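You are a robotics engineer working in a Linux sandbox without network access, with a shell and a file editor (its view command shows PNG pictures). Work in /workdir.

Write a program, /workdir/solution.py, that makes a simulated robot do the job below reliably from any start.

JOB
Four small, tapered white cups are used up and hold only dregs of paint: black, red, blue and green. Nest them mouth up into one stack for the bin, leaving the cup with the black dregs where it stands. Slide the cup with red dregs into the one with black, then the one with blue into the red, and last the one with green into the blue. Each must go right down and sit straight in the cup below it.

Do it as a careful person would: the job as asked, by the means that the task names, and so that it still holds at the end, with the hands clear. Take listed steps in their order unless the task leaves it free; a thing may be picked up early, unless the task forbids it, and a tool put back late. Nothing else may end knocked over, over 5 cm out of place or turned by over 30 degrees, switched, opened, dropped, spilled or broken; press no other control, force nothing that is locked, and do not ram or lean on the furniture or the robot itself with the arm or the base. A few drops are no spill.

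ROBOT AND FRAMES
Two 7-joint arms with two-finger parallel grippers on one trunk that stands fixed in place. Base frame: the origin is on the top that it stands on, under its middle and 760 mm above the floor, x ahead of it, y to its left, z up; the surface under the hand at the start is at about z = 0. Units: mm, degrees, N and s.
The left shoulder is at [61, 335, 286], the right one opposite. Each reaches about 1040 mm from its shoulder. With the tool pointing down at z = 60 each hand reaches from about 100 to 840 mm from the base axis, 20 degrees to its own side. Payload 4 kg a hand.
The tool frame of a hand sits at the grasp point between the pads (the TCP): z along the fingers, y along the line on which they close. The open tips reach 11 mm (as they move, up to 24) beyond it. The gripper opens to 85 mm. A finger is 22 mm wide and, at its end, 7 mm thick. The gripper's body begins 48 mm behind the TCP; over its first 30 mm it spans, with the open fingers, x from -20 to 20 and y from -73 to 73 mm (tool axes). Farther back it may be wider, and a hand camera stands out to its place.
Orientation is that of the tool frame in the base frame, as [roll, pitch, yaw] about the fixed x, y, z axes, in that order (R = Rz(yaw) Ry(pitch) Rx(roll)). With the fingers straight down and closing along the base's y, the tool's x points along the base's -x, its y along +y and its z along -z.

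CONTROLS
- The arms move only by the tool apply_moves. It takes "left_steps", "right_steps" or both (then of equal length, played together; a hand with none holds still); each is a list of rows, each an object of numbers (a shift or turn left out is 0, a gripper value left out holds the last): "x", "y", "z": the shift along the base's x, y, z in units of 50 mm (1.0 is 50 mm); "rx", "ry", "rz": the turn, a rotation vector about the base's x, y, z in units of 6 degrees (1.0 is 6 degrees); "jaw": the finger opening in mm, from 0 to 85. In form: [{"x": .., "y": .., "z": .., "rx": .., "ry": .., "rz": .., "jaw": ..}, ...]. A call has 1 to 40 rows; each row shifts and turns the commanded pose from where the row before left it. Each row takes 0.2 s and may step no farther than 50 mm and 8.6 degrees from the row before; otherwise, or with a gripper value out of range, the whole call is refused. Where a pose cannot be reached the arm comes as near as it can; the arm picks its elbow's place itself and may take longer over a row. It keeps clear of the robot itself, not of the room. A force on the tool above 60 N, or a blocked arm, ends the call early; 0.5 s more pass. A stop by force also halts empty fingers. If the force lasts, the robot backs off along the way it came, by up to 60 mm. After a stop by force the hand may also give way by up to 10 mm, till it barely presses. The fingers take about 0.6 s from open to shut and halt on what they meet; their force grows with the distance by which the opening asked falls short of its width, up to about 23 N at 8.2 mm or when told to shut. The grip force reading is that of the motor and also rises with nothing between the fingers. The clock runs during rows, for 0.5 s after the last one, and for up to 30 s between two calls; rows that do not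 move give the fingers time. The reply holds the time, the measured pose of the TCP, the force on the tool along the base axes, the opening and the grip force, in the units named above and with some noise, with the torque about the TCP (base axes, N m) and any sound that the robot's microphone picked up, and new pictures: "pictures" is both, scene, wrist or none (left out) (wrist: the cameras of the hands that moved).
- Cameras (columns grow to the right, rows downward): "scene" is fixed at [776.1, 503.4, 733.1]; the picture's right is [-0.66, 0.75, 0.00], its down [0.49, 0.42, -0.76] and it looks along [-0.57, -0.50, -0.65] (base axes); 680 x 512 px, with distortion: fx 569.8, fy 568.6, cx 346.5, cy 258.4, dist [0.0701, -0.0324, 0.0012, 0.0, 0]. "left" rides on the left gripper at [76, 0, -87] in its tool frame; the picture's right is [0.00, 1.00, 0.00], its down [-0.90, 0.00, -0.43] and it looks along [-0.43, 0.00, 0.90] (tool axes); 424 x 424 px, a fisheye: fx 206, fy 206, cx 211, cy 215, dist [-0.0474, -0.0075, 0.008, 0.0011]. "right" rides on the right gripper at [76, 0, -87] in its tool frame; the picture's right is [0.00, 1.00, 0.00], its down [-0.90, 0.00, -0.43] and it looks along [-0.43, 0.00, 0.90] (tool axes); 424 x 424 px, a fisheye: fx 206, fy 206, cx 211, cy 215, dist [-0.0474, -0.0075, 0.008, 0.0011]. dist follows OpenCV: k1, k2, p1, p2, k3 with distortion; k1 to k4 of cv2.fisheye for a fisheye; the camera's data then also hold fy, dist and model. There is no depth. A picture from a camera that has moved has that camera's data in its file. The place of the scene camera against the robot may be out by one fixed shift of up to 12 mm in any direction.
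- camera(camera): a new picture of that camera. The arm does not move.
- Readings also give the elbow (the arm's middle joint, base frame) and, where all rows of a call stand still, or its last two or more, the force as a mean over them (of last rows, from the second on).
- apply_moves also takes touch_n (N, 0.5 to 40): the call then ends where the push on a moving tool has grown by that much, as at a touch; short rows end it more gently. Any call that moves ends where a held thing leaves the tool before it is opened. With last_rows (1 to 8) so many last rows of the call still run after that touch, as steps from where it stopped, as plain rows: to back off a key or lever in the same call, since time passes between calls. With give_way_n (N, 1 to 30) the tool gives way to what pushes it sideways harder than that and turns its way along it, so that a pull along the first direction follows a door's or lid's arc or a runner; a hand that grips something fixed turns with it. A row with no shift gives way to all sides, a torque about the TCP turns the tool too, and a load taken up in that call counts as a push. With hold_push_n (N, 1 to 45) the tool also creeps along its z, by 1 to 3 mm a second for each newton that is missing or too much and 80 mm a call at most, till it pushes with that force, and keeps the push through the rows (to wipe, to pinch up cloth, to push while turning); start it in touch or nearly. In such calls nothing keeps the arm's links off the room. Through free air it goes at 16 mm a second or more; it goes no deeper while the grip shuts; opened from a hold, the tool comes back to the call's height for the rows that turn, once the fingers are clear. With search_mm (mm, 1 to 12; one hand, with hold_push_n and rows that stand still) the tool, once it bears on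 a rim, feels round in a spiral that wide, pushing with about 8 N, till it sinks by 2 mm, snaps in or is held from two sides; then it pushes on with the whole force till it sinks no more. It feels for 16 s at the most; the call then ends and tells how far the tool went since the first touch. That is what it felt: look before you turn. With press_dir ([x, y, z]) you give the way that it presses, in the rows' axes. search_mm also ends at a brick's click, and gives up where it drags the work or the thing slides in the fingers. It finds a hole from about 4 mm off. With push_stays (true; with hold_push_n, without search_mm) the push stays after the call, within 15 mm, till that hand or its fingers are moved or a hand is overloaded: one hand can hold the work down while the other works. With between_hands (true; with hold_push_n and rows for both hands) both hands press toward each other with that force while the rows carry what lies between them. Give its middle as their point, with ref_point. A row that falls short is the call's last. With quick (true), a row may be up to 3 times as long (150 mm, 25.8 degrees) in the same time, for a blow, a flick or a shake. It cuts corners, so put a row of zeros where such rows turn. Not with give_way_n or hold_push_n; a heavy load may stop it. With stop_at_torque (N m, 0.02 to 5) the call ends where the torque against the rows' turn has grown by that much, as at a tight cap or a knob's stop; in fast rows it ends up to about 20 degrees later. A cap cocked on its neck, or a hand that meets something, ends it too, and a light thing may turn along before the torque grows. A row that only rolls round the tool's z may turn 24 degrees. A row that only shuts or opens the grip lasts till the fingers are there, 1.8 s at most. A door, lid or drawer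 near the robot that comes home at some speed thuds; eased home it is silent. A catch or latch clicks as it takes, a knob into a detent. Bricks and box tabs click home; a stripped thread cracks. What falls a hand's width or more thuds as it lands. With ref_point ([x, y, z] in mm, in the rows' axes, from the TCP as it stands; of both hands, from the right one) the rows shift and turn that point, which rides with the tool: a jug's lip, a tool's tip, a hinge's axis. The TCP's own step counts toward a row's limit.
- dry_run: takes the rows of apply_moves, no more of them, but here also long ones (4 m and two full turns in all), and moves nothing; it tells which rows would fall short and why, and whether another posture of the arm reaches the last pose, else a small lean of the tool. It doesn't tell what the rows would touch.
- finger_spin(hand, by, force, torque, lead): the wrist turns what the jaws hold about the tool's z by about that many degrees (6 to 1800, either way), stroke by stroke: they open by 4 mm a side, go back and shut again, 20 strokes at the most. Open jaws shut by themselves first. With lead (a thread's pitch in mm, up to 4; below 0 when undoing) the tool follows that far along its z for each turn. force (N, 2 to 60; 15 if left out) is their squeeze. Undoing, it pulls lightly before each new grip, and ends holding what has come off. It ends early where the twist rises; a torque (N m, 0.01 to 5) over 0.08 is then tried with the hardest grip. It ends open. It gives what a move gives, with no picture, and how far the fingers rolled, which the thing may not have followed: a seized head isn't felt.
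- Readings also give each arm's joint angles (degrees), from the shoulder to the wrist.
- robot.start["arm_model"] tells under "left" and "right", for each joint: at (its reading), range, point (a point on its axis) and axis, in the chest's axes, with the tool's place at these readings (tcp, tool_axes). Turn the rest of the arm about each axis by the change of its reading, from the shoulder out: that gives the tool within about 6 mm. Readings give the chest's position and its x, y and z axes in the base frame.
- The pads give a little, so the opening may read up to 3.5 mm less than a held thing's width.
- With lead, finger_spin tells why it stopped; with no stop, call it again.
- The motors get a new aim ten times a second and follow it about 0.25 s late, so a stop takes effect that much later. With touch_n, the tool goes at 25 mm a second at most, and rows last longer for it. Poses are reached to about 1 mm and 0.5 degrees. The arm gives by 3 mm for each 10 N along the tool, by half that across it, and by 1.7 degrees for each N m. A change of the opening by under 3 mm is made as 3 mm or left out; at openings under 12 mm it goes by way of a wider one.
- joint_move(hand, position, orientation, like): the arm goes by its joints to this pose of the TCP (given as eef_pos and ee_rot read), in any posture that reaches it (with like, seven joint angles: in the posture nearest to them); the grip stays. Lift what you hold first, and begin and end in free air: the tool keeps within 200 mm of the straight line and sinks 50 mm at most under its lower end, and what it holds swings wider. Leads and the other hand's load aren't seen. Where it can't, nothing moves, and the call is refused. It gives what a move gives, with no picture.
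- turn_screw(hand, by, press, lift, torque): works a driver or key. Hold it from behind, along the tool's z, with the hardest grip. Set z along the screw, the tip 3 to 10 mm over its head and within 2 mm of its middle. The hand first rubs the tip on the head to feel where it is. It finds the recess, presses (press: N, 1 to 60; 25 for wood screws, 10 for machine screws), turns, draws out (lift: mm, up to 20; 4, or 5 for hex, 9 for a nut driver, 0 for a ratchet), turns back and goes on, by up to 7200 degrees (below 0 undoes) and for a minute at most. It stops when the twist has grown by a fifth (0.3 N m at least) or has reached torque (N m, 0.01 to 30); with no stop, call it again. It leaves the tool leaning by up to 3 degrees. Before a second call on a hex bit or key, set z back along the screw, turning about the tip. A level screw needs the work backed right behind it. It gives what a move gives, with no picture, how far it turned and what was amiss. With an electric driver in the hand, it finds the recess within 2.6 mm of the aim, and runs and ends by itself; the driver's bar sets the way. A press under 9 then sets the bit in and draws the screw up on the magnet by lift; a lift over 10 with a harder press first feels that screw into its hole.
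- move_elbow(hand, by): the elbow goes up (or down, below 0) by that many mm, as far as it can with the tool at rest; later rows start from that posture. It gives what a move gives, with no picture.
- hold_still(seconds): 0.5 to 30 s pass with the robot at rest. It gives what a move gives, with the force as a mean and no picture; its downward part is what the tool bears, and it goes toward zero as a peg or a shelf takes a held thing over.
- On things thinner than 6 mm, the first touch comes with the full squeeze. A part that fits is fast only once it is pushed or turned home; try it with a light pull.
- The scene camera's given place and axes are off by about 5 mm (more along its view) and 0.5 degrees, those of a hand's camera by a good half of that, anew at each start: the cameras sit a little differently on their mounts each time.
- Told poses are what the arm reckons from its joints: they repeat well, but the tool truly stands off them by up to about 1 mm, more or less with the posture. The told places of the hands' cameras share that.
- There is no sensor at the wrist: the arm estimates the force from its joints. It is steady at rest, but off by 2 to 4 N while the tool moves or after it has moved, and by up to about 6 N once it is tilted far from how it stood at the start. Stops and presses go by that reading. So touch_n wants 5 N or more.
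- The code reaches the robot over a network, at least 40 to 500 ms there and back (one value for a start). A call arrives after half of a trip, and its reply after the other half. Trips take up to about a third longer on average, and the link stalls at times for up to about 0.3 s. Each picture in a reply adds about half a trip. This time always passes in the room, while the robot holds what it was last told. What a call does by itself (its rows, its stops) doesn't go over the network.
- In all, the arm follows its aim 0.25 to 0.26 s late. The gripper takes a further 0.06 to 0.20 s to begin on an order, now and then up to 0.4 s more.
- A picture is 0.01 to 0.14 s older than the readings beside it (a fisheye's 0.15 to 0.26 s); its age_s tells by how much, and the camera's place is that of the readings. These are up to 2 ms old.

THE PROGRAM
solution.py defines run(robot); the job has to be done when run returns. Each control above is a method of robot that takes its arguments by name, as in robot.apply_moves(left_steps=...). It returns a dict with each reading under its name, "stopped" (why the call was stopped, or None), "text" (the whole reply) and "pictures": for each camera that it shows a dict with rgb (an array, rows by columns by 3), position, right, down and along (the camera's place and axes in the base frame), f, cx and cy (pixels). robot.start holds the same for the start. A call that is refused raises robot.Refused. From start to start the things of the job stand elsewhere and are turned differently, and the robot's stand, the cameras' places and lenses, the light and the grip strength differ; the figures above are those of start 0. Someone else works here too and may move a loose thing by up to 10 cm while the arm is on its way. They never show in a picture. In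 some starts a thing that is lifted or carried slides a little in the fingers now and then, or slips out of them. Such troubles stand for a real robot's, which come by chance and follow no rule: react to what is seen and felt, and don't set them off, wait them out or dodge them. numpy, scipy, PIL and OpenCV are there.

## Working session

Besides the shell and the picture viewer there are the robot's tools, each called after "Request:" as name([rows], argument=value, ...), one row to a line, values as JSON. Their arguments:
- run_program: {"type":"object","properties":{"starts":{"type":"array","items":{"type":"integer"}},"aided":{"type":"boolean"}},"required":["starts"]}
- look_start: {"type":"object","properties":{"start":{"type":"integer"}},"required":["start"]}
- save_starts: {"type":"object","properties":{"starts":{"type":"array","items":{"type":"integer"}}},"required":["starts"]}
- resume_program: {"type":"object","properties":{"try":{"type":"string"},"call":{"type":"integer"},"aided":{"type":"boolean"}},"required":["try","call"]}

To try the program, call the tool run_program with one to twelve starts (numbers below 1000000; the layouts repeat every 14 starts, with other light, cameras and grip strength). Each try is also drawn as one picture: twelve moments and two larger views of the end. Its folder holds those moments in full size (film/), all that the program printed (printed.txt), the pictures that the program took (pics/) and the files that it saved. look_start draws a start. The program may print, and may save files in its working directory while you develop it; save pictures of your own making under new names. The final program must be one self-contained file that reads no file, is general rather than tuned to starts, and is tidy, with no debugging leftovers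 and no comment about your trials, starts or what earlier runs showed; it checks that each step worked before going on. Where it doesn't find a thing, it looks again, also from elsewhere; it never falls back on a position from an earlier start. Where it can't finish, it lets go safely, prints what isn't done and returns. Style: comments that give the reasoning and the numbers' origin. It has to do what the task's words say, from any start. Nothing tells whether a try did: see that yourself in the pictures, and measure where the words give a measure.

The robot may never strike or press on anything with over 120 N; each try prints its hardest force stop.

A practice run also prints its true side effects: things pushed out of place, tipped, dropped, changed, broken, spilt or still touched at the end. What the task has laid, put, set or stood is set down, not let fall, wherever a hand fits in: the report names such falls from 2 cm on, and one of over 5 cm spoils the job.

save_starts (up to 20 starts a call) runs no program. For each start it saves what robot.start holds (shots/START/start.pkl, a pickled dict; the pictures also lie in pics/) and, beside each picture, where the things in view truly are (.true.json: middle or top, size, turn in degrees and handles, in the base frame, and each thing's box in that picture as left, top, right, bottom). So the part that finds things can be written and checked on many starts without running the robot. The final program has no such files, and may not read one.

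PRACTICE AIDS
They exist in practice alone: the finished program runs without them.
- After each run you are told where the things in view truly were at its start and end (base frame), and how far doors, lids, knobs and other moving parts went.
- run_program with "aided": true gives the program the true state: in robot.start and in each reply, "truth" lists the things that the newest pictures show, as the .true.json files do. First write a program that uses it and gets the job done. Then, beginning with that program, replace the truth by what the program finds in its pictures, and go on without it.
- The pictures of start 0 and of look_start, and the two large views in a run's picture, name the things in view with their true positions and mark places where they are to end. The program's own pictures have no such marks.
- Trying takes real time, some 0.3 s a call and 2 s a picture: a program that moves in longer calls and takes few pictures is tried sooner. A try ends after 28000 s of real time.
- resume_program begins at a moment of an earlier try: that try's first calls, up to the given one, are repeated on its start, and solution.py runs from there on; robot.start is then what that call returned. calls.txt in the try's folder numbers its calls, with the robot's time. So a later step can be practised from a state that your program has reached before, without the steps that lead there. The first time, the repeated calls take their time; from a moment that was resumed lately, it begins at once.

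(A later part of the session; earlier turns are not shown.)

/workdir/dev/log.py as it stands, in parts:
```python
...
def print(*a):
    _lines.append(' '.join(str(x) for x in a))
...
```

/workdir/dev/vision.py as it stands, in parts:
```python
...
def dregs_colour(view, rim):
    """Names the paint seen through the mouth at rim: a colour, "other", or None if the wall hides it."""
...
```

```bash
cd /workdir && cat dev/ctl.py
```

```text
# -------------------------------------------------------------------------------------- planning

TIP = 24.0           # the shut fingertips reach this far beyond the TCP
PINCH_DEPTH = 20.0   # tips below the rim: less than PITCH, so the outer finger stays off the cup below
PINCH_R = 23.3       # radius of the wall's middle at the TCP, which is then 4 mm above the rim
JAW_READY = 22.0     # the wall between the fingers with 8 mm to spare on each side
HOVER = 36.0         # from this far back the tips are 16 mm above the rim and the camera sees most of it
CAMERA_AHEAD = 76.0  # the hand camera's place along the tool's x

# A heading is the bearing of the tool's x. These keep the camera on the side away from the robot.
HEADINGS = range(-90, 91, 10)
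# From these places the hand camera sees into cups all over the table in front of the robot.
LOOKOUTS = ((150, 0), (150, -150), (260, -150), (260, 0), (260, 150), (150, 150))
LOOKOUT_Z = 310.0

# The robot's own parts, from its description and its pictures. Its post stands between the
# shoulders, close to the cups, on a round foot with a flat bracket (PLATE, two corners of a box).
SHOULDER = {"left": np.array([61.0, 335.0, 286.0]), "right": np.array([61.0, -335.0, 286.0])}
PLATE = np.array([[-121.0, -29.0, -100.0], [73.0, 29.0, 100.0]])
# The hand as balls (x, y, z, radius) in the tool frame: two fingers, then body, camera and wrist.
HAND = np.array([(0, sign * y, z, r) for sign in (-1, 1) for y, z, r in
                 ((13, 14, 12), (18, -3, 14), (27, -22, 20), (37, -42, 21), (46, -61, 21))]
                + [(0, 0, -88, 45), (76, 0, -87, 28), (-50, 0, -105, 32),
                   (0, 0, -150, 48), (60, 0, -165, 45), (0, 0, -220, 48)], float)


def turn(axis, degrees):
    return Rotation.from_rotvec(np.asarray(axis, float) * degrees, degrees=True).as_matrix()


def facing(heading):
    """The tool straight down."""
    return turn(UP, heading) @ np.diag([1.0, -1.0, -1.0])


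def heading_of(rot):
    return np.degrees(np.arctan2(rot[1, 0], rot[0, 0]))


def pinch_pose(rim, heading, wall):
    """The tool on an upright cup's wall, on the side +y or -y of the tool (wall is 1 or -1).

    The fingers lean with the wall, so that the cup hangs upright.
    """
    out = wall * facing(heading)[:, 1]
    rot = turn(np.cross(UP, out), TAPER) @ facing(heading)
    return rim + (HEIGHT - BEAD) * UP + PINCH_R * out + (PINCH_DEPTH - TIP) * rot[:, 2], rot


def overhead_pose(rim, heading):
    """The camera straight above a rim, with the fingertips well clear of it."""
    rot = facing(heading)
    return rim + 70.0 * UP - CAMERA_AHEAD * rot[:, 0], rot


def off_plate(points):
    """The level vector to points from the nearest place of the post's bracket."""
    return level(points - np.clip(points, *PLATE))


def pillar_gap(points, foot, radius, top):
    """Distance from points to an upright cylinder, negative inside it."""
    side, over = apart(points, foot) - radius, points[:, 2] - top
    return np.hypot(np.maximum(side, 0), np.maximum(over, 0)) + np.minimum(np.maximum(side, over), 0)


def clearance(pos, rot, rims):
    """The least gap between the hand and the post, the table, the arms' bases and the cups at rims."""
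    c = pos + HAND[:, :3] @ rot.T
    post = np.hypot(c[:, 0] + 5 + 0.25 * (c[:, 2] - 100), c[:, 1]) - 22  # it leans back by 14 degrees
    gaps = [post, np.linalg.norm(c - np.clip(c, *PLATE), axis=1), pillar_gap(c, 0, 48, 45), c[:, 2] + 10]
    gaps += [pillar_gap(c, shoulder, 55, 340) for shoulder in SHOULDER.values()]
    gaps += [pillar_gap(c, rim, RIM_R + 1, rim[2] + 1) for rim in rims]
    return (np.min(gaps, 0) - HAND[:, 3]).min()


def in_reach(side, pos, rot):
    """The wrist lies 310 behind the TCP; the elbow's range keeps it 262 to 705 from the shoulder."""
    wrist = pos - 310.0 * rot[:, 2] - SHOULDER[side]
    twist = (heading_of(rot) - np.degrees(np.arctan2(wrist[1], wrist[0])) + 180) % 360 - 180
    return 262 < np.linalg.norm(wrist) < 705 and abs(twist) < 140


def best_pose(side, poses, rims=()):
    """The pose with the most room (25 mm is ample) and the least turn: (merit, position, rotation).

    A merit below zero means that the arm cannot take any of them safely.
    """
    def merit(pos, rot):
        if not in_reach(side, pos, rot):
            return -np.inf
        return min(clearance(pos, rot, rims), 25.0) - 0.05 * abs(heading_of(rot))
    return max(((merit(*pose), *pose) for pose in poses), key=lambda rated: rated[0])


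# ---------------------------------------------------------------------------------------- acting

TOUCH = 6.0  # N; the force reading is off by up to 4 N while the arm moves


class Trouble(Exception):
    """A step did not work, or things are not as they were thought to be."""


class Arm:
    """One arm with its camera. pos and rot are the pose last commanded."""

    def __init__(self, robot, side):
        self.robot, self.side, self.reply = robot, side, robot.start
        self.mount, self.sightings = np.zeros(6), []
        self.pos, self.rot = self.measured()

    def reading(self, name):
        return self.reply[f"{self.side}_{name}"]

    def measured(self):
        return (np.array(self.reading("eef_pos"), float),
                Rotation.from_euler("xyz", self.reading("ee_rot"), degrees=True).as_matrix())

    def play(self, rows, **options):
        """Plays rows, and returns why they were stopped, if they were."""
        try:
            self.reply = self.robot.apply_moves(**{f"{self.side}_steps": rows}, **options)
        except self.robot.Refused as refusal:
            self.pos, self.rot = self.measured()
            raise Trouble(f"a move was refused ({refusal})") from refusal
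        if self.reply["stopped"]:
            self.pos, self.rot = self.measured()
        return self.reply["stopped"]

    def move(self, pos, rot=None, speed=150.0, jaw=None, **options):
        """A straight move at speed (mm/s); returns why it was stopped, if it was."""
        pos, rot = np.array(pos, float), self.rot if rot is None else rot
        # A wide swing goes by way of heading 0, never round the back, where the wrist's range ends.
        swing = heading_of(rot) - heading_of(self.rot)
        if abs(swing) > 120 and abs(heading_of(self.rot)) < 100:
            stopped = self.move((self.pos + pos) / 2, turn(UP, swing / 2) @ self.rot, speed, jaw, **options)
            if stopped:
                return stopped
        # Rows last 0.2 s, turn by 8.6 degrees at most, and count in units of 50 mm and 6 degrees.
        shift, spin = pos - self.pos, Rotation.from_matrix(rot @ self.rot.T).as_rotvec(degrees=True)
        count = int(np.ceil(max(np.linalg.norm(shift) / (0.2 * speed), np.linalg.norm(spin) / 8.0, 1)))
        row = dict(zip(("x", "y", "z", "rx", "ry", "rz"), map(float, np.r_[shift / 50, spin / 6] / count)))
        if jaw is not None:
            row["jaw"] = jaw
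        self.pos, self.rot = pos, rot
        rows = [row] * count + [{}]  # the still row lets the arm settle before a picture
        for first in range(0, len(rows), 40):
            if self.play(rows[first:first + 40], **options):
                break
        return self.reply["stopped"]

    def go(self, pos, rot=None, **options):
        """A move through free air, which has to arrive."""
        stopped = self.move(pos, rot, **options)
        if stopped and "left the tool" in stopped and not self.holding():
            stopped = self.move(pos, rot, **options)  # nothing is in the way; callers check their cup
        if stopped or np.linalg.norm(self.measured()[0] - pos) > 5:
            self.pos, self.rot = self.measured()
            raise Trouble(f"the {self.side} arm did not get through")

    def rise(self, z, **options):
        if self.pos[2] < z:
            self.go([*self.pos[:2], z], **options)

    def jaws(self, opening):
        self.play([{"jaw": opening}, {}])

    def holding(self):
        """Shut on a cup's wall and rim, the opening reads about 6 mm."""
        return 3.0 < self.reading("opening") < 10.0

    def look(self):
        return View(self.robot.camera(camera=self.side)["pictures"][self.side], self.mount)

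    def calibrate(self, sightings):
        self.sightings += sightings
        if self.sightings:
            self.mount = fit_mount(self.sightings)


class Hold:
    """A cup pinched by its wall. It is sound while the camera confirms how it sits in the fingers."""

    def __init__(self, arm, colour, wall):
        self.arm, self.colour, self.wall = arm, colour, wall
        pos, rot = pinch_pose(np.zeros(3), 0, wall)
        self.place = self.seen = -pos @ rot  # the rim in the tool frame: as it is, and as it appears
        self.slide, self.sound = 0.0, False
        self.origin = self.rim()

    def rim(self):
        pos, rot = self.arm.measured()
        return pos + rot @ (self.place + [0.0, 0.0, self.slide])

    def learn(self):
        """Looks at the cup before it is lifted.

        The flat pads centre the curved wall, so this rim's place is known and refines the camera's.
        """
        view = self.arm.look()
        seen, _, share = fit_rim(view, self.rim())
        if share < 0.25:  # the fingers hide much of it
            raise Trouble(f"the {self.colour} cup is not in the fingers as it should be")
        self.arm.calibrate([(None, view, seen, self.rim())])
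        pos, rot = self.arm.measured()
        self.seen = (fit_rim(View(view.picture, self.arm.mount), self.rim())[0] - pos) @ rot
        self.sound = True

    def feel(self):
        if not self.arm.holding():
            raise Trouble(f"the {self.colour} cup slipped out")

    def check(self):
        """Measures how far the cup has slid, and returns the picture.

        Between flat pads a wall slides along the fingers, so a rim that appears shifted is put
        where its line of sight meets that way. If the two miss each other, the cup has turned.
        """
        self.feel()
        view = self.arm.look()
        pos, rot = self.arm.measured()
        first = pos + rot @ self.seen
        fits = [fit_rim(view, first + slide * rot[:, 2], reach=4.0) for slide in np.arange(0, PINCH_DEPTH, 5)]
        seen, _, share = max(fits, key=lambda fit: fit[2])
        ways = np.c_[rot[:, 2], unit(view.eye - seen)]
        along = np.linalg.lstsq(ways, seen - first, rcond=None)[0]
        self.slide = along[0]
        if share < 0.25 or np.linalg.norm(first + ways @ along - seen) > 4.0:
            self.sound = False
            raise Trouble(f"the {self.colour} cup has turned in the fingers")
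        return view

    def hides(self, view):
        """A test for points that lie behind this cup, taken as a cone 3 mm wider than it is."""
        rim = self.rim()
        slices = [(rim - depth * UP, RIM_R + 3 - 0.15 * depth) for depth in np.linspace(0, BEAD, 8)]
        return lambda points: np.any([apart(view.onto(points, at[2]), at) < r for at, r in slices], 0)


class Job:
    """What is known of the cups, and the steps of the work."""

    def __init__(self, robot):
        self.robot = robot
        self.arms = {side: Arm(robot, side) for side in SHOULDER}
        self.arm = self.arms["right"]  # one arm works; the other takes over only where it reaches better
        self.hold = None
        self.rims = {}         # the cups that stand free, and the top one of the stack
        self.heights = {BEAD}  # where rims can be by now
        self.top = ORDER[0]    # the top cup of the stack
        self.proved = None     # the last one that was seen to sit well there
        self.lap = 1           # the way round of the last survey

    def ceiling(self):
        """The height of the highest rim."""
        return max([rim[2] for rim in self.rims.values()] + [stacked_z(self.top)])

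    def clear(self, arm):
        """Straight up, till even a held cup passes over all others with room to spare."""
        arm.rise(self.ceiling() + 2 * HEIGHT + 4)

    def park(self, arm):
        """Out to the arm's own side, above the bottles and away from the other arm's work."""
        self.clear(arm)
        arm.go([420.0, np.sign(SHOULDER[arm.side][1]) * 400.0, 340.0])

    def take_up(self, side):
        """Brings an arm to work. The first time, it finds the cups and calibrates its camera on them."""
        self.park(self.arms["left" if side == "right" else "right"])
        arm = self.arm = self.arms[side]
        if abs(heading_of(arm.rot)) > 135:
            # The camera is on the robot's side; turn it round the way that unwinds the last joint.
            axis = self.robot.start["arm_model"][side]["axis"][6]
            way = -np.sign(arm.reading("joint angles")[6] * axis[2])
            arm.go([420, arm.pos[1], 340], facing(180 + way * 90))
        arm.go([*LOOKOUTS[0], LOOKOUT_Z], facing(0), jaw=85)
        if arm.sightings:
            return
        # A shift on the mount turns with the hand and the cups do not: so look with three headings.
        views = [arm.look()]
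        for y, heading in ((60, -60), (-60, 60)):
            arm.go([170, y, self.ceiling() + 150], facing(heading))
            views.append(arm.look())
        found = [cup for view in views for cup in sight(view, self.heights)]
        self.note(found)
        # The mount's error shifts a rim by less than 18 mm; what lies farther off is something else.
        arm.calibrate([(colour, view, rim, None) for colour, view, rim, _ in found
                       if colour in self.rims and np.linalg.norm(rim - self.rims[colour]) < 18])
        if not self.note([cup for view in views for cup in sight(View(view.picture, arm.mount), self.heights)]):
            self.survey()

    def note(self, found):
        """Takes over what was seen, and tells whether that accounts for all four cups."""
        self.rims, top = {}, None
        for colour in ORDER:
            # Only the stack's top cup shows its paint: the first in order that is seen at its height.
            heights = (BEAD,) if top else (BEAD, stacked_z(colour))
            fits = [cup for cup in found if cup[0] == colour and cup[2][2] in heights]
            if fits:
                self.rims[colour] = min(fits, key=lambda cup: cup[3])[2]
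                if self.rims[colour][2] == stacked_z(colour):
                    top = self.top = colour
        known = [*self.rims, self.hold and self.hold.colour]
        return bool(top) and all(colour in known for colour in ORDER[ORDER.index(top):])

    def survey(self):
        """Looks from one lookout after another till all cups are accounted for."""
        arm, found = self.arm, []
        self.clear(arm)
        # A held cup stays upright, and no higher than it has to be.
        z, rot = (arm.pos[2], arm.rot) if self.hold else (LOOKOUT_Z, facing(0))
        # Laps that all go the same way round would wind the arm's joints up to their limits.
        self.lap = -self.lap
        for x, y in LOOKOUTS:
            arm.go([x, self.lap * y, z], rot)
            found += sight(arm.look(), self.heights)
            if self.note(found):
                break

    def find(self, colour):
        if colour not in self.rims:
            raise Trouble(f"the {colour} cup is not to be seen")
        return self.rims[colour]

    def goal(self, colour):
        """Where this cup's rim is to end."""
        return level(self.find(self.top)) + stacked_z(colour) * UP

    def plan(self, colour):
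        """The arm, wall and heading that have most room, both to take this cup and to nest it."""
        rim, goal = self.find(colour), self.goal(colour)
        others = [other for name, other in self.rims.items() if name != colour]

        def rated(side, wall):
            pick = best_pose(side, [pinch_pose(rim, heading, wall) for heading in HEADINGS], others)
            put = best_pose(side, [pinch_pose(goal, heading, wall) for heading in HEADINGS])
            # The arm at work goes on unless the other one has clearly more room.
            return min(pick[0], put[0]) + 8.0 * (side == self.arm.side), side, wall, heading_of(pick[2])
        merit, side, wall, heading = max(rated(side, wall) for side in SHOULDER for wall in (-1, 1))
        if merit < 0:
            raise Trouble(f"neither hand has room to take the {colour} cup")
        return side, wall, heading

    def pinch(self, colour):
        """Takes a cup by its wall, after a last look from close by in case it has been moved."""
        side, wall, heading = self.plan(colour)
        if side != self.arm.side:
            self.take_up(side)
            return self.pinch(colour)
        arm, rim = self.arm, self.rims[colour]
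        pos, rot = pinch_pose(rim, heading, wall)
        z = max(self.ceiling() + 2 * TIP, PLATE[1, 2] + TIP + 10)  # the tips pass over cups and bracket
        arm.rise(z)
        arm.go([*pos[:2], z], rot, jaw=JAW_READY)
        for _ in range(3):
            arm.go(pos - HOVER * rot[:, 2])
            view = arm.look()
            seen, _, share = fit_rim(view, rim, reach=8.0)
            # From here the fingers hide up to half of the rim, and the wall may hide the paint.
            if share < 0.45 or dregs_colour(view, seen) not in (colour, None):
                raise Trouble(f"the {colour} cup is no longer where it was")
            rim, moved = seen, apart(seen, rim)
            pos, rot = pinch_pose(rim, heading, wall)
            if moved < 3.0:  # well within what the open fingers have to spare
                break
        self.rims[colour] = rim
        arm.go(pos - HOVER * rot[:, 2])
        if arm.move(pos, touch_n=TOUCH + 1) and np.linalg.norm(arm.pos - pos) > 3:
            raise Trouble(f"a finger met something above the {colour} cup")
        arm.jaws(0)
        if not arm.holding():
            arm.jaws(min(arm.reading("opening") + JAW_READY, 85))
            raise Trouble(f"the fingers missed the {colour} cup")
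        self.hold = Hold(arm, colour, wall)
        del self.rims[colour]
        self.heights.add(stacked_z(colour))  # should it slip out over the stack, it may end there
        self.hold.learn()

    def carry(self, goal):
        """Lifts the held cup and brings it upright over goal, with the heading that has room down there."""
        arm, hold = self.arm, self.hold
        merit, pos, rot = best_pose(arm.side, [pinch_pose(goal, heading, hold.wall) for heading in HEADINGS])
        if merit < 0:
            hold.sound = False
            raise Trouble(f"the {arm.side} hand has no room to put the {hold.colour} cup there")
        away = off_plate(hold.rim())
        if np.linalg.norm(away) < 40 and hold.rim()[2] < BEAD + 5:
            # On the way up its rim could brush the bracket's overhang: draw it out till 12 mm are free.
            arm.go(arm.pos + 6 * UP, speed=50)
            arm.go(arm.pos + 40 * unit(away) - away, speed=50)
        z = self.ceiling()
        if np.linalg.norm(off_plate(np.linspace(hold.rim(), goal, 30)), axis=1).min() < 35:
            z = max(z, PLATE[1, 2])  # the way passes the bracket within little more than a cup's radius
        # The foot clears everything even if the cup slides down to the very fingertips.
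        pos = pos + (z + HEIGHT + PINCH_DEPTH + 3 - goal[2]) * UP
        arm.rise(pos[2], speed=100)
        hold.feel()
        arm.go(pos, rot, speed=100)

    def aim(self):
        """Lines the held cup up with the stack. One picture shows both rims, so camera errors cancel."""
        arm, hold = self.arm, self.hold
        for _ in range(3):
            view = hold.check()
            top, _, share = fit_rim(view, self.rims[self.top], hidden=hold.hides(view), free_radius=False)
            if share < 0.25:  # the held cup hides about half of it
                raise Trouble("the stack is no longer where it was")
            self.rims[self.top] = top
            off = level(top - hold.rim())
            arm.go(arm.pos + off, speed=50)
            if np.linalg.norm(off) < 3.0:  # the foot is 7 mm a side narrower than the mouth
                return
        raise Trouble(f"the {hold.colour} cup would not line up with the stack")

    def seat(self):
        """Slides the held cup down till it bears, checks its height, pushes it home and lets go."""
        arm, hold = self.arm, self.hold
        z = stacked_z(hold.colour)
        for _ in range(3):
            # The move aims 8 mm past the seat, so that it is the touch that ends it.
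            arm.move(arm.pos + (z - 8 - hold.rim()[2]) * UP, speed=20, touch_n=TOUCH)
            # A stop a little too early may be rubbing or noise. One much too early is the foot on a rim.
            if not 4.0 < hold.rim()[2] - z < 25.0:
                break
        hold.check()
        if abs(hold.rim()[2] - z) > 6.0:  # caught on the way, or there is no stack under it
            hold.sound = False
            raise Trouble(f"the {hold.colour} cup did not go right down")
        # The arm gives 3 mm for each 10 N, so this pushes with 15 N at most. Ease off before opening.
        arm.move(arm.pos - 4.5 * UP, speed=10)
        arm.move(arm.pos + 3.5 * UP, speed=10)
        self.rims.pop(self.top, None)
        self.top = hold.colour
        self.let_go(z)

    def set_down(self):
        """Stands the held cup on a free spot near where it was taken."""
        arm, hold = self.arm, self.hold
        steps = np.arange(-60.0, 61.0, 15.0)
        spots = [level(hold.origin) + [x, y, BEAD] for x in steps for y in steps]

        def merit(spot):
            # 85 mm between middles, or 40 to the bracket, leave room to take it again.
            room = min([apart(spot, rim) for rim in self.rims.values()]
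                       + [45 + np.linalg.norm(off_plate(spot)), 85])
            return in_reach(arm.side, *pinch_pose(spot, 0, hold.wall)), room - 0.1 * apart(spot, hold.origin)
        self.carry(max(spots, key=merit))
        # Quickly as far as is safe however much the cup has slid, then by touch.
        arm.go(arm.pos + (BEAD + PINCH_DEPTH + 5 - hold.rim()[2] - hold.slide) * UP, speed=100)
        self.lower()

    def lower(self):
        """Lowers the held cup till it bears on something, and lets go."""
        self.arm.move(self.arm.pos + (BEAD - 6 - self.hold.rim()[2]) * UP, speed=20, touch_n=TOUCH)
        self.let_go(BEAD)

    def let_go(self, z):
        """Opens, and backs out along the wall."""
        arm, hold, self.hold = self.arm, self.hold, None
        self.rims[hold.colour] = level(hold.rim()) + z * UP
        arm.jaws(JAW_READY)
        arm.go(arm.pos - (PINCH_DEPTH + 25) * arm.rot[:, 2], speed=60)

    def inspect(self):
        """Looks into the stack's top cup and tells whether it sits straight and right down."""
        colour = self.top
        poses = [overhead_pose(self.find(colour), heading) for heading in HEADINGS]
        if best_pose(self.arm.side, poses)[0] < 0:
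            self.take_up(max(SHOULDER, key=lambda side: best_pose(side, poses)[0]))
        arm = self.arm
        merit, pos, rot = best_pose(arm.side, poses)
        if merit < 0:
            raise Trouble("neither hand has room to look into the stack")
        arm.rise(pos[2])
        arm.go(pos, rot)
        view = arm.look()
        rim, radius, share = fit_rim(view, self.find(colour))
        if share < 0.7 or dregs_colour(view, rim) != colour:
            raise Trouble(f"the {colour} cup is not seen on top of the stack")
        self.rims[colour] = rim
        # A rim that stands too high looks too large. The limits are thrice the scatter of these measures.
        too_high = (view.eye - rim)[2] * (1 - RIM_R / radius)
        return colour == ORDER[0] or (dregs_lean(view, rim) < 4.0 and too_high < 7.0)

    def take_stock(self):
        """Finds out how things stand: at first, and again after any trouble."""
        arm = self.arm
        if not arm.sightings:
            return self.take_up(arm.side)
        arm.play([{}] * 3)
        if self.hold and not arm.holding():
            self.hold = None
            arm.jaws(JAW_READY)
        self.survey()
        if self.hold and not self.hold.sound:
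            self.set_down()

    def work(self):
        """Nests the cups that remain, each only once the one below it is seen to sit well."""
        while self.proved != ORDER[-1]:
            if self.hold:
                self.carry(self.goal(self.hold.colour))
                self.aim()
                self.seat()
            elif self.top == self.proved:
                self.pinch(ORDER[ORDER.index(self.top) + 1])
            else:
                if not self.inspect():
                    self.pinch(self.top)
                    self.seat()
                    if not self.inspect():
                        raise Trouble(f"the {self.top} cup does not sit well")
                self.proved = self.top

    def leave(self):
        """Ends with the hand empty and clear."""
        if self.hold and self.arm.holding():
            try:
                self.set_down()
            except Trouble:
                if self.hold:
                    self.lower()
        self.park(self.arm)


def run(robot):
    job = Job(robot)
    for _ in range(8):  # enough for two mishaps with each cup
        try:
            job.take_stock()
            job.work()
            break
        except Trouble as trouble:
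            print(f"Setback: {trouble}.")
    try:
        job.leave()
    except Trouble as trouble:
        print(f"The hand may not be clear: {trouble}.")
    undone = range(ORDER.index(job.proved or ORDER[0]) + 1, len(ORDER))
    for i in undone:
        print(f"Not done: the {ORDER[i]} cup into the {ORDER[i - 1]} one.")
    if not undone:
        print("Done: black, red, blue and green are nested in one stack.")
```

```bash
cd /workdir && python3 - <<'EOF'
p='dev/ctl.py'
s=open(p).read()
old='''            # From here the fingers hide up to half of the rim, and the wall may hide the paint.
            if share < 0.45 or dregs_colour(view, seen) not in (colour, None):
'''
new='''            # The fingers hide part of the rim and part may be no brighter than the table, so a third
            # of it has to do. A stain could match that much, but not with this paint inside it.
            if share < 0.33 or dregs_colour(view, seen) != colour:
'''
assert s.count(old)==1
open(p,'w').write(s.replace(old,new))
EOF
cat dev/vision.py dev/ctl.py > solution.py && python3 -c "import solution; print('ok')" && grep -n "open(\|pickle\|imwrite\|truth" solution.py; awk 'length>110' solution.py | wc -l; cat dev/tops.py; rm -rf __pycache__
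```

```text
ok
1
import sys,glob,json,numpy as np
from PIL import Image,ImageDraw
sys.path.insert(0,'/workdir'); import solution as S
runs=sorted(sum([glob.glob(f'runs/{a}*') for a in sys.argv[1:]],[]))
W=100; out=Image.new('RGB',(W*len(runs),W*4+14),'white'); dr=ImageDraw.Draw(out)
for i,r in enumerate(runs):
    got={}
    for f in sorted(glob.glob(r+'/pics/*.json')):
        if 'scene' in f or '/000_' in f or 'true' in f: continue
        j=json.load(open(f)); z=j['position'][2]
        for k in range(4):
            if abs(z-(57+26*k+157))<2 and abs(j['along'][2]+0.903)<0.004: got[k]=f
    dr.text((i*W+4,1),r.split('_')[1],fill='black')
    for k,f in got.items():
        im=Image.open(f[:-5]+'.png').convert('RGB')
        out.paste(im.crop((161,73,261,173)),(i*W,14+W*k))
out.save('dev/tops.png')
```

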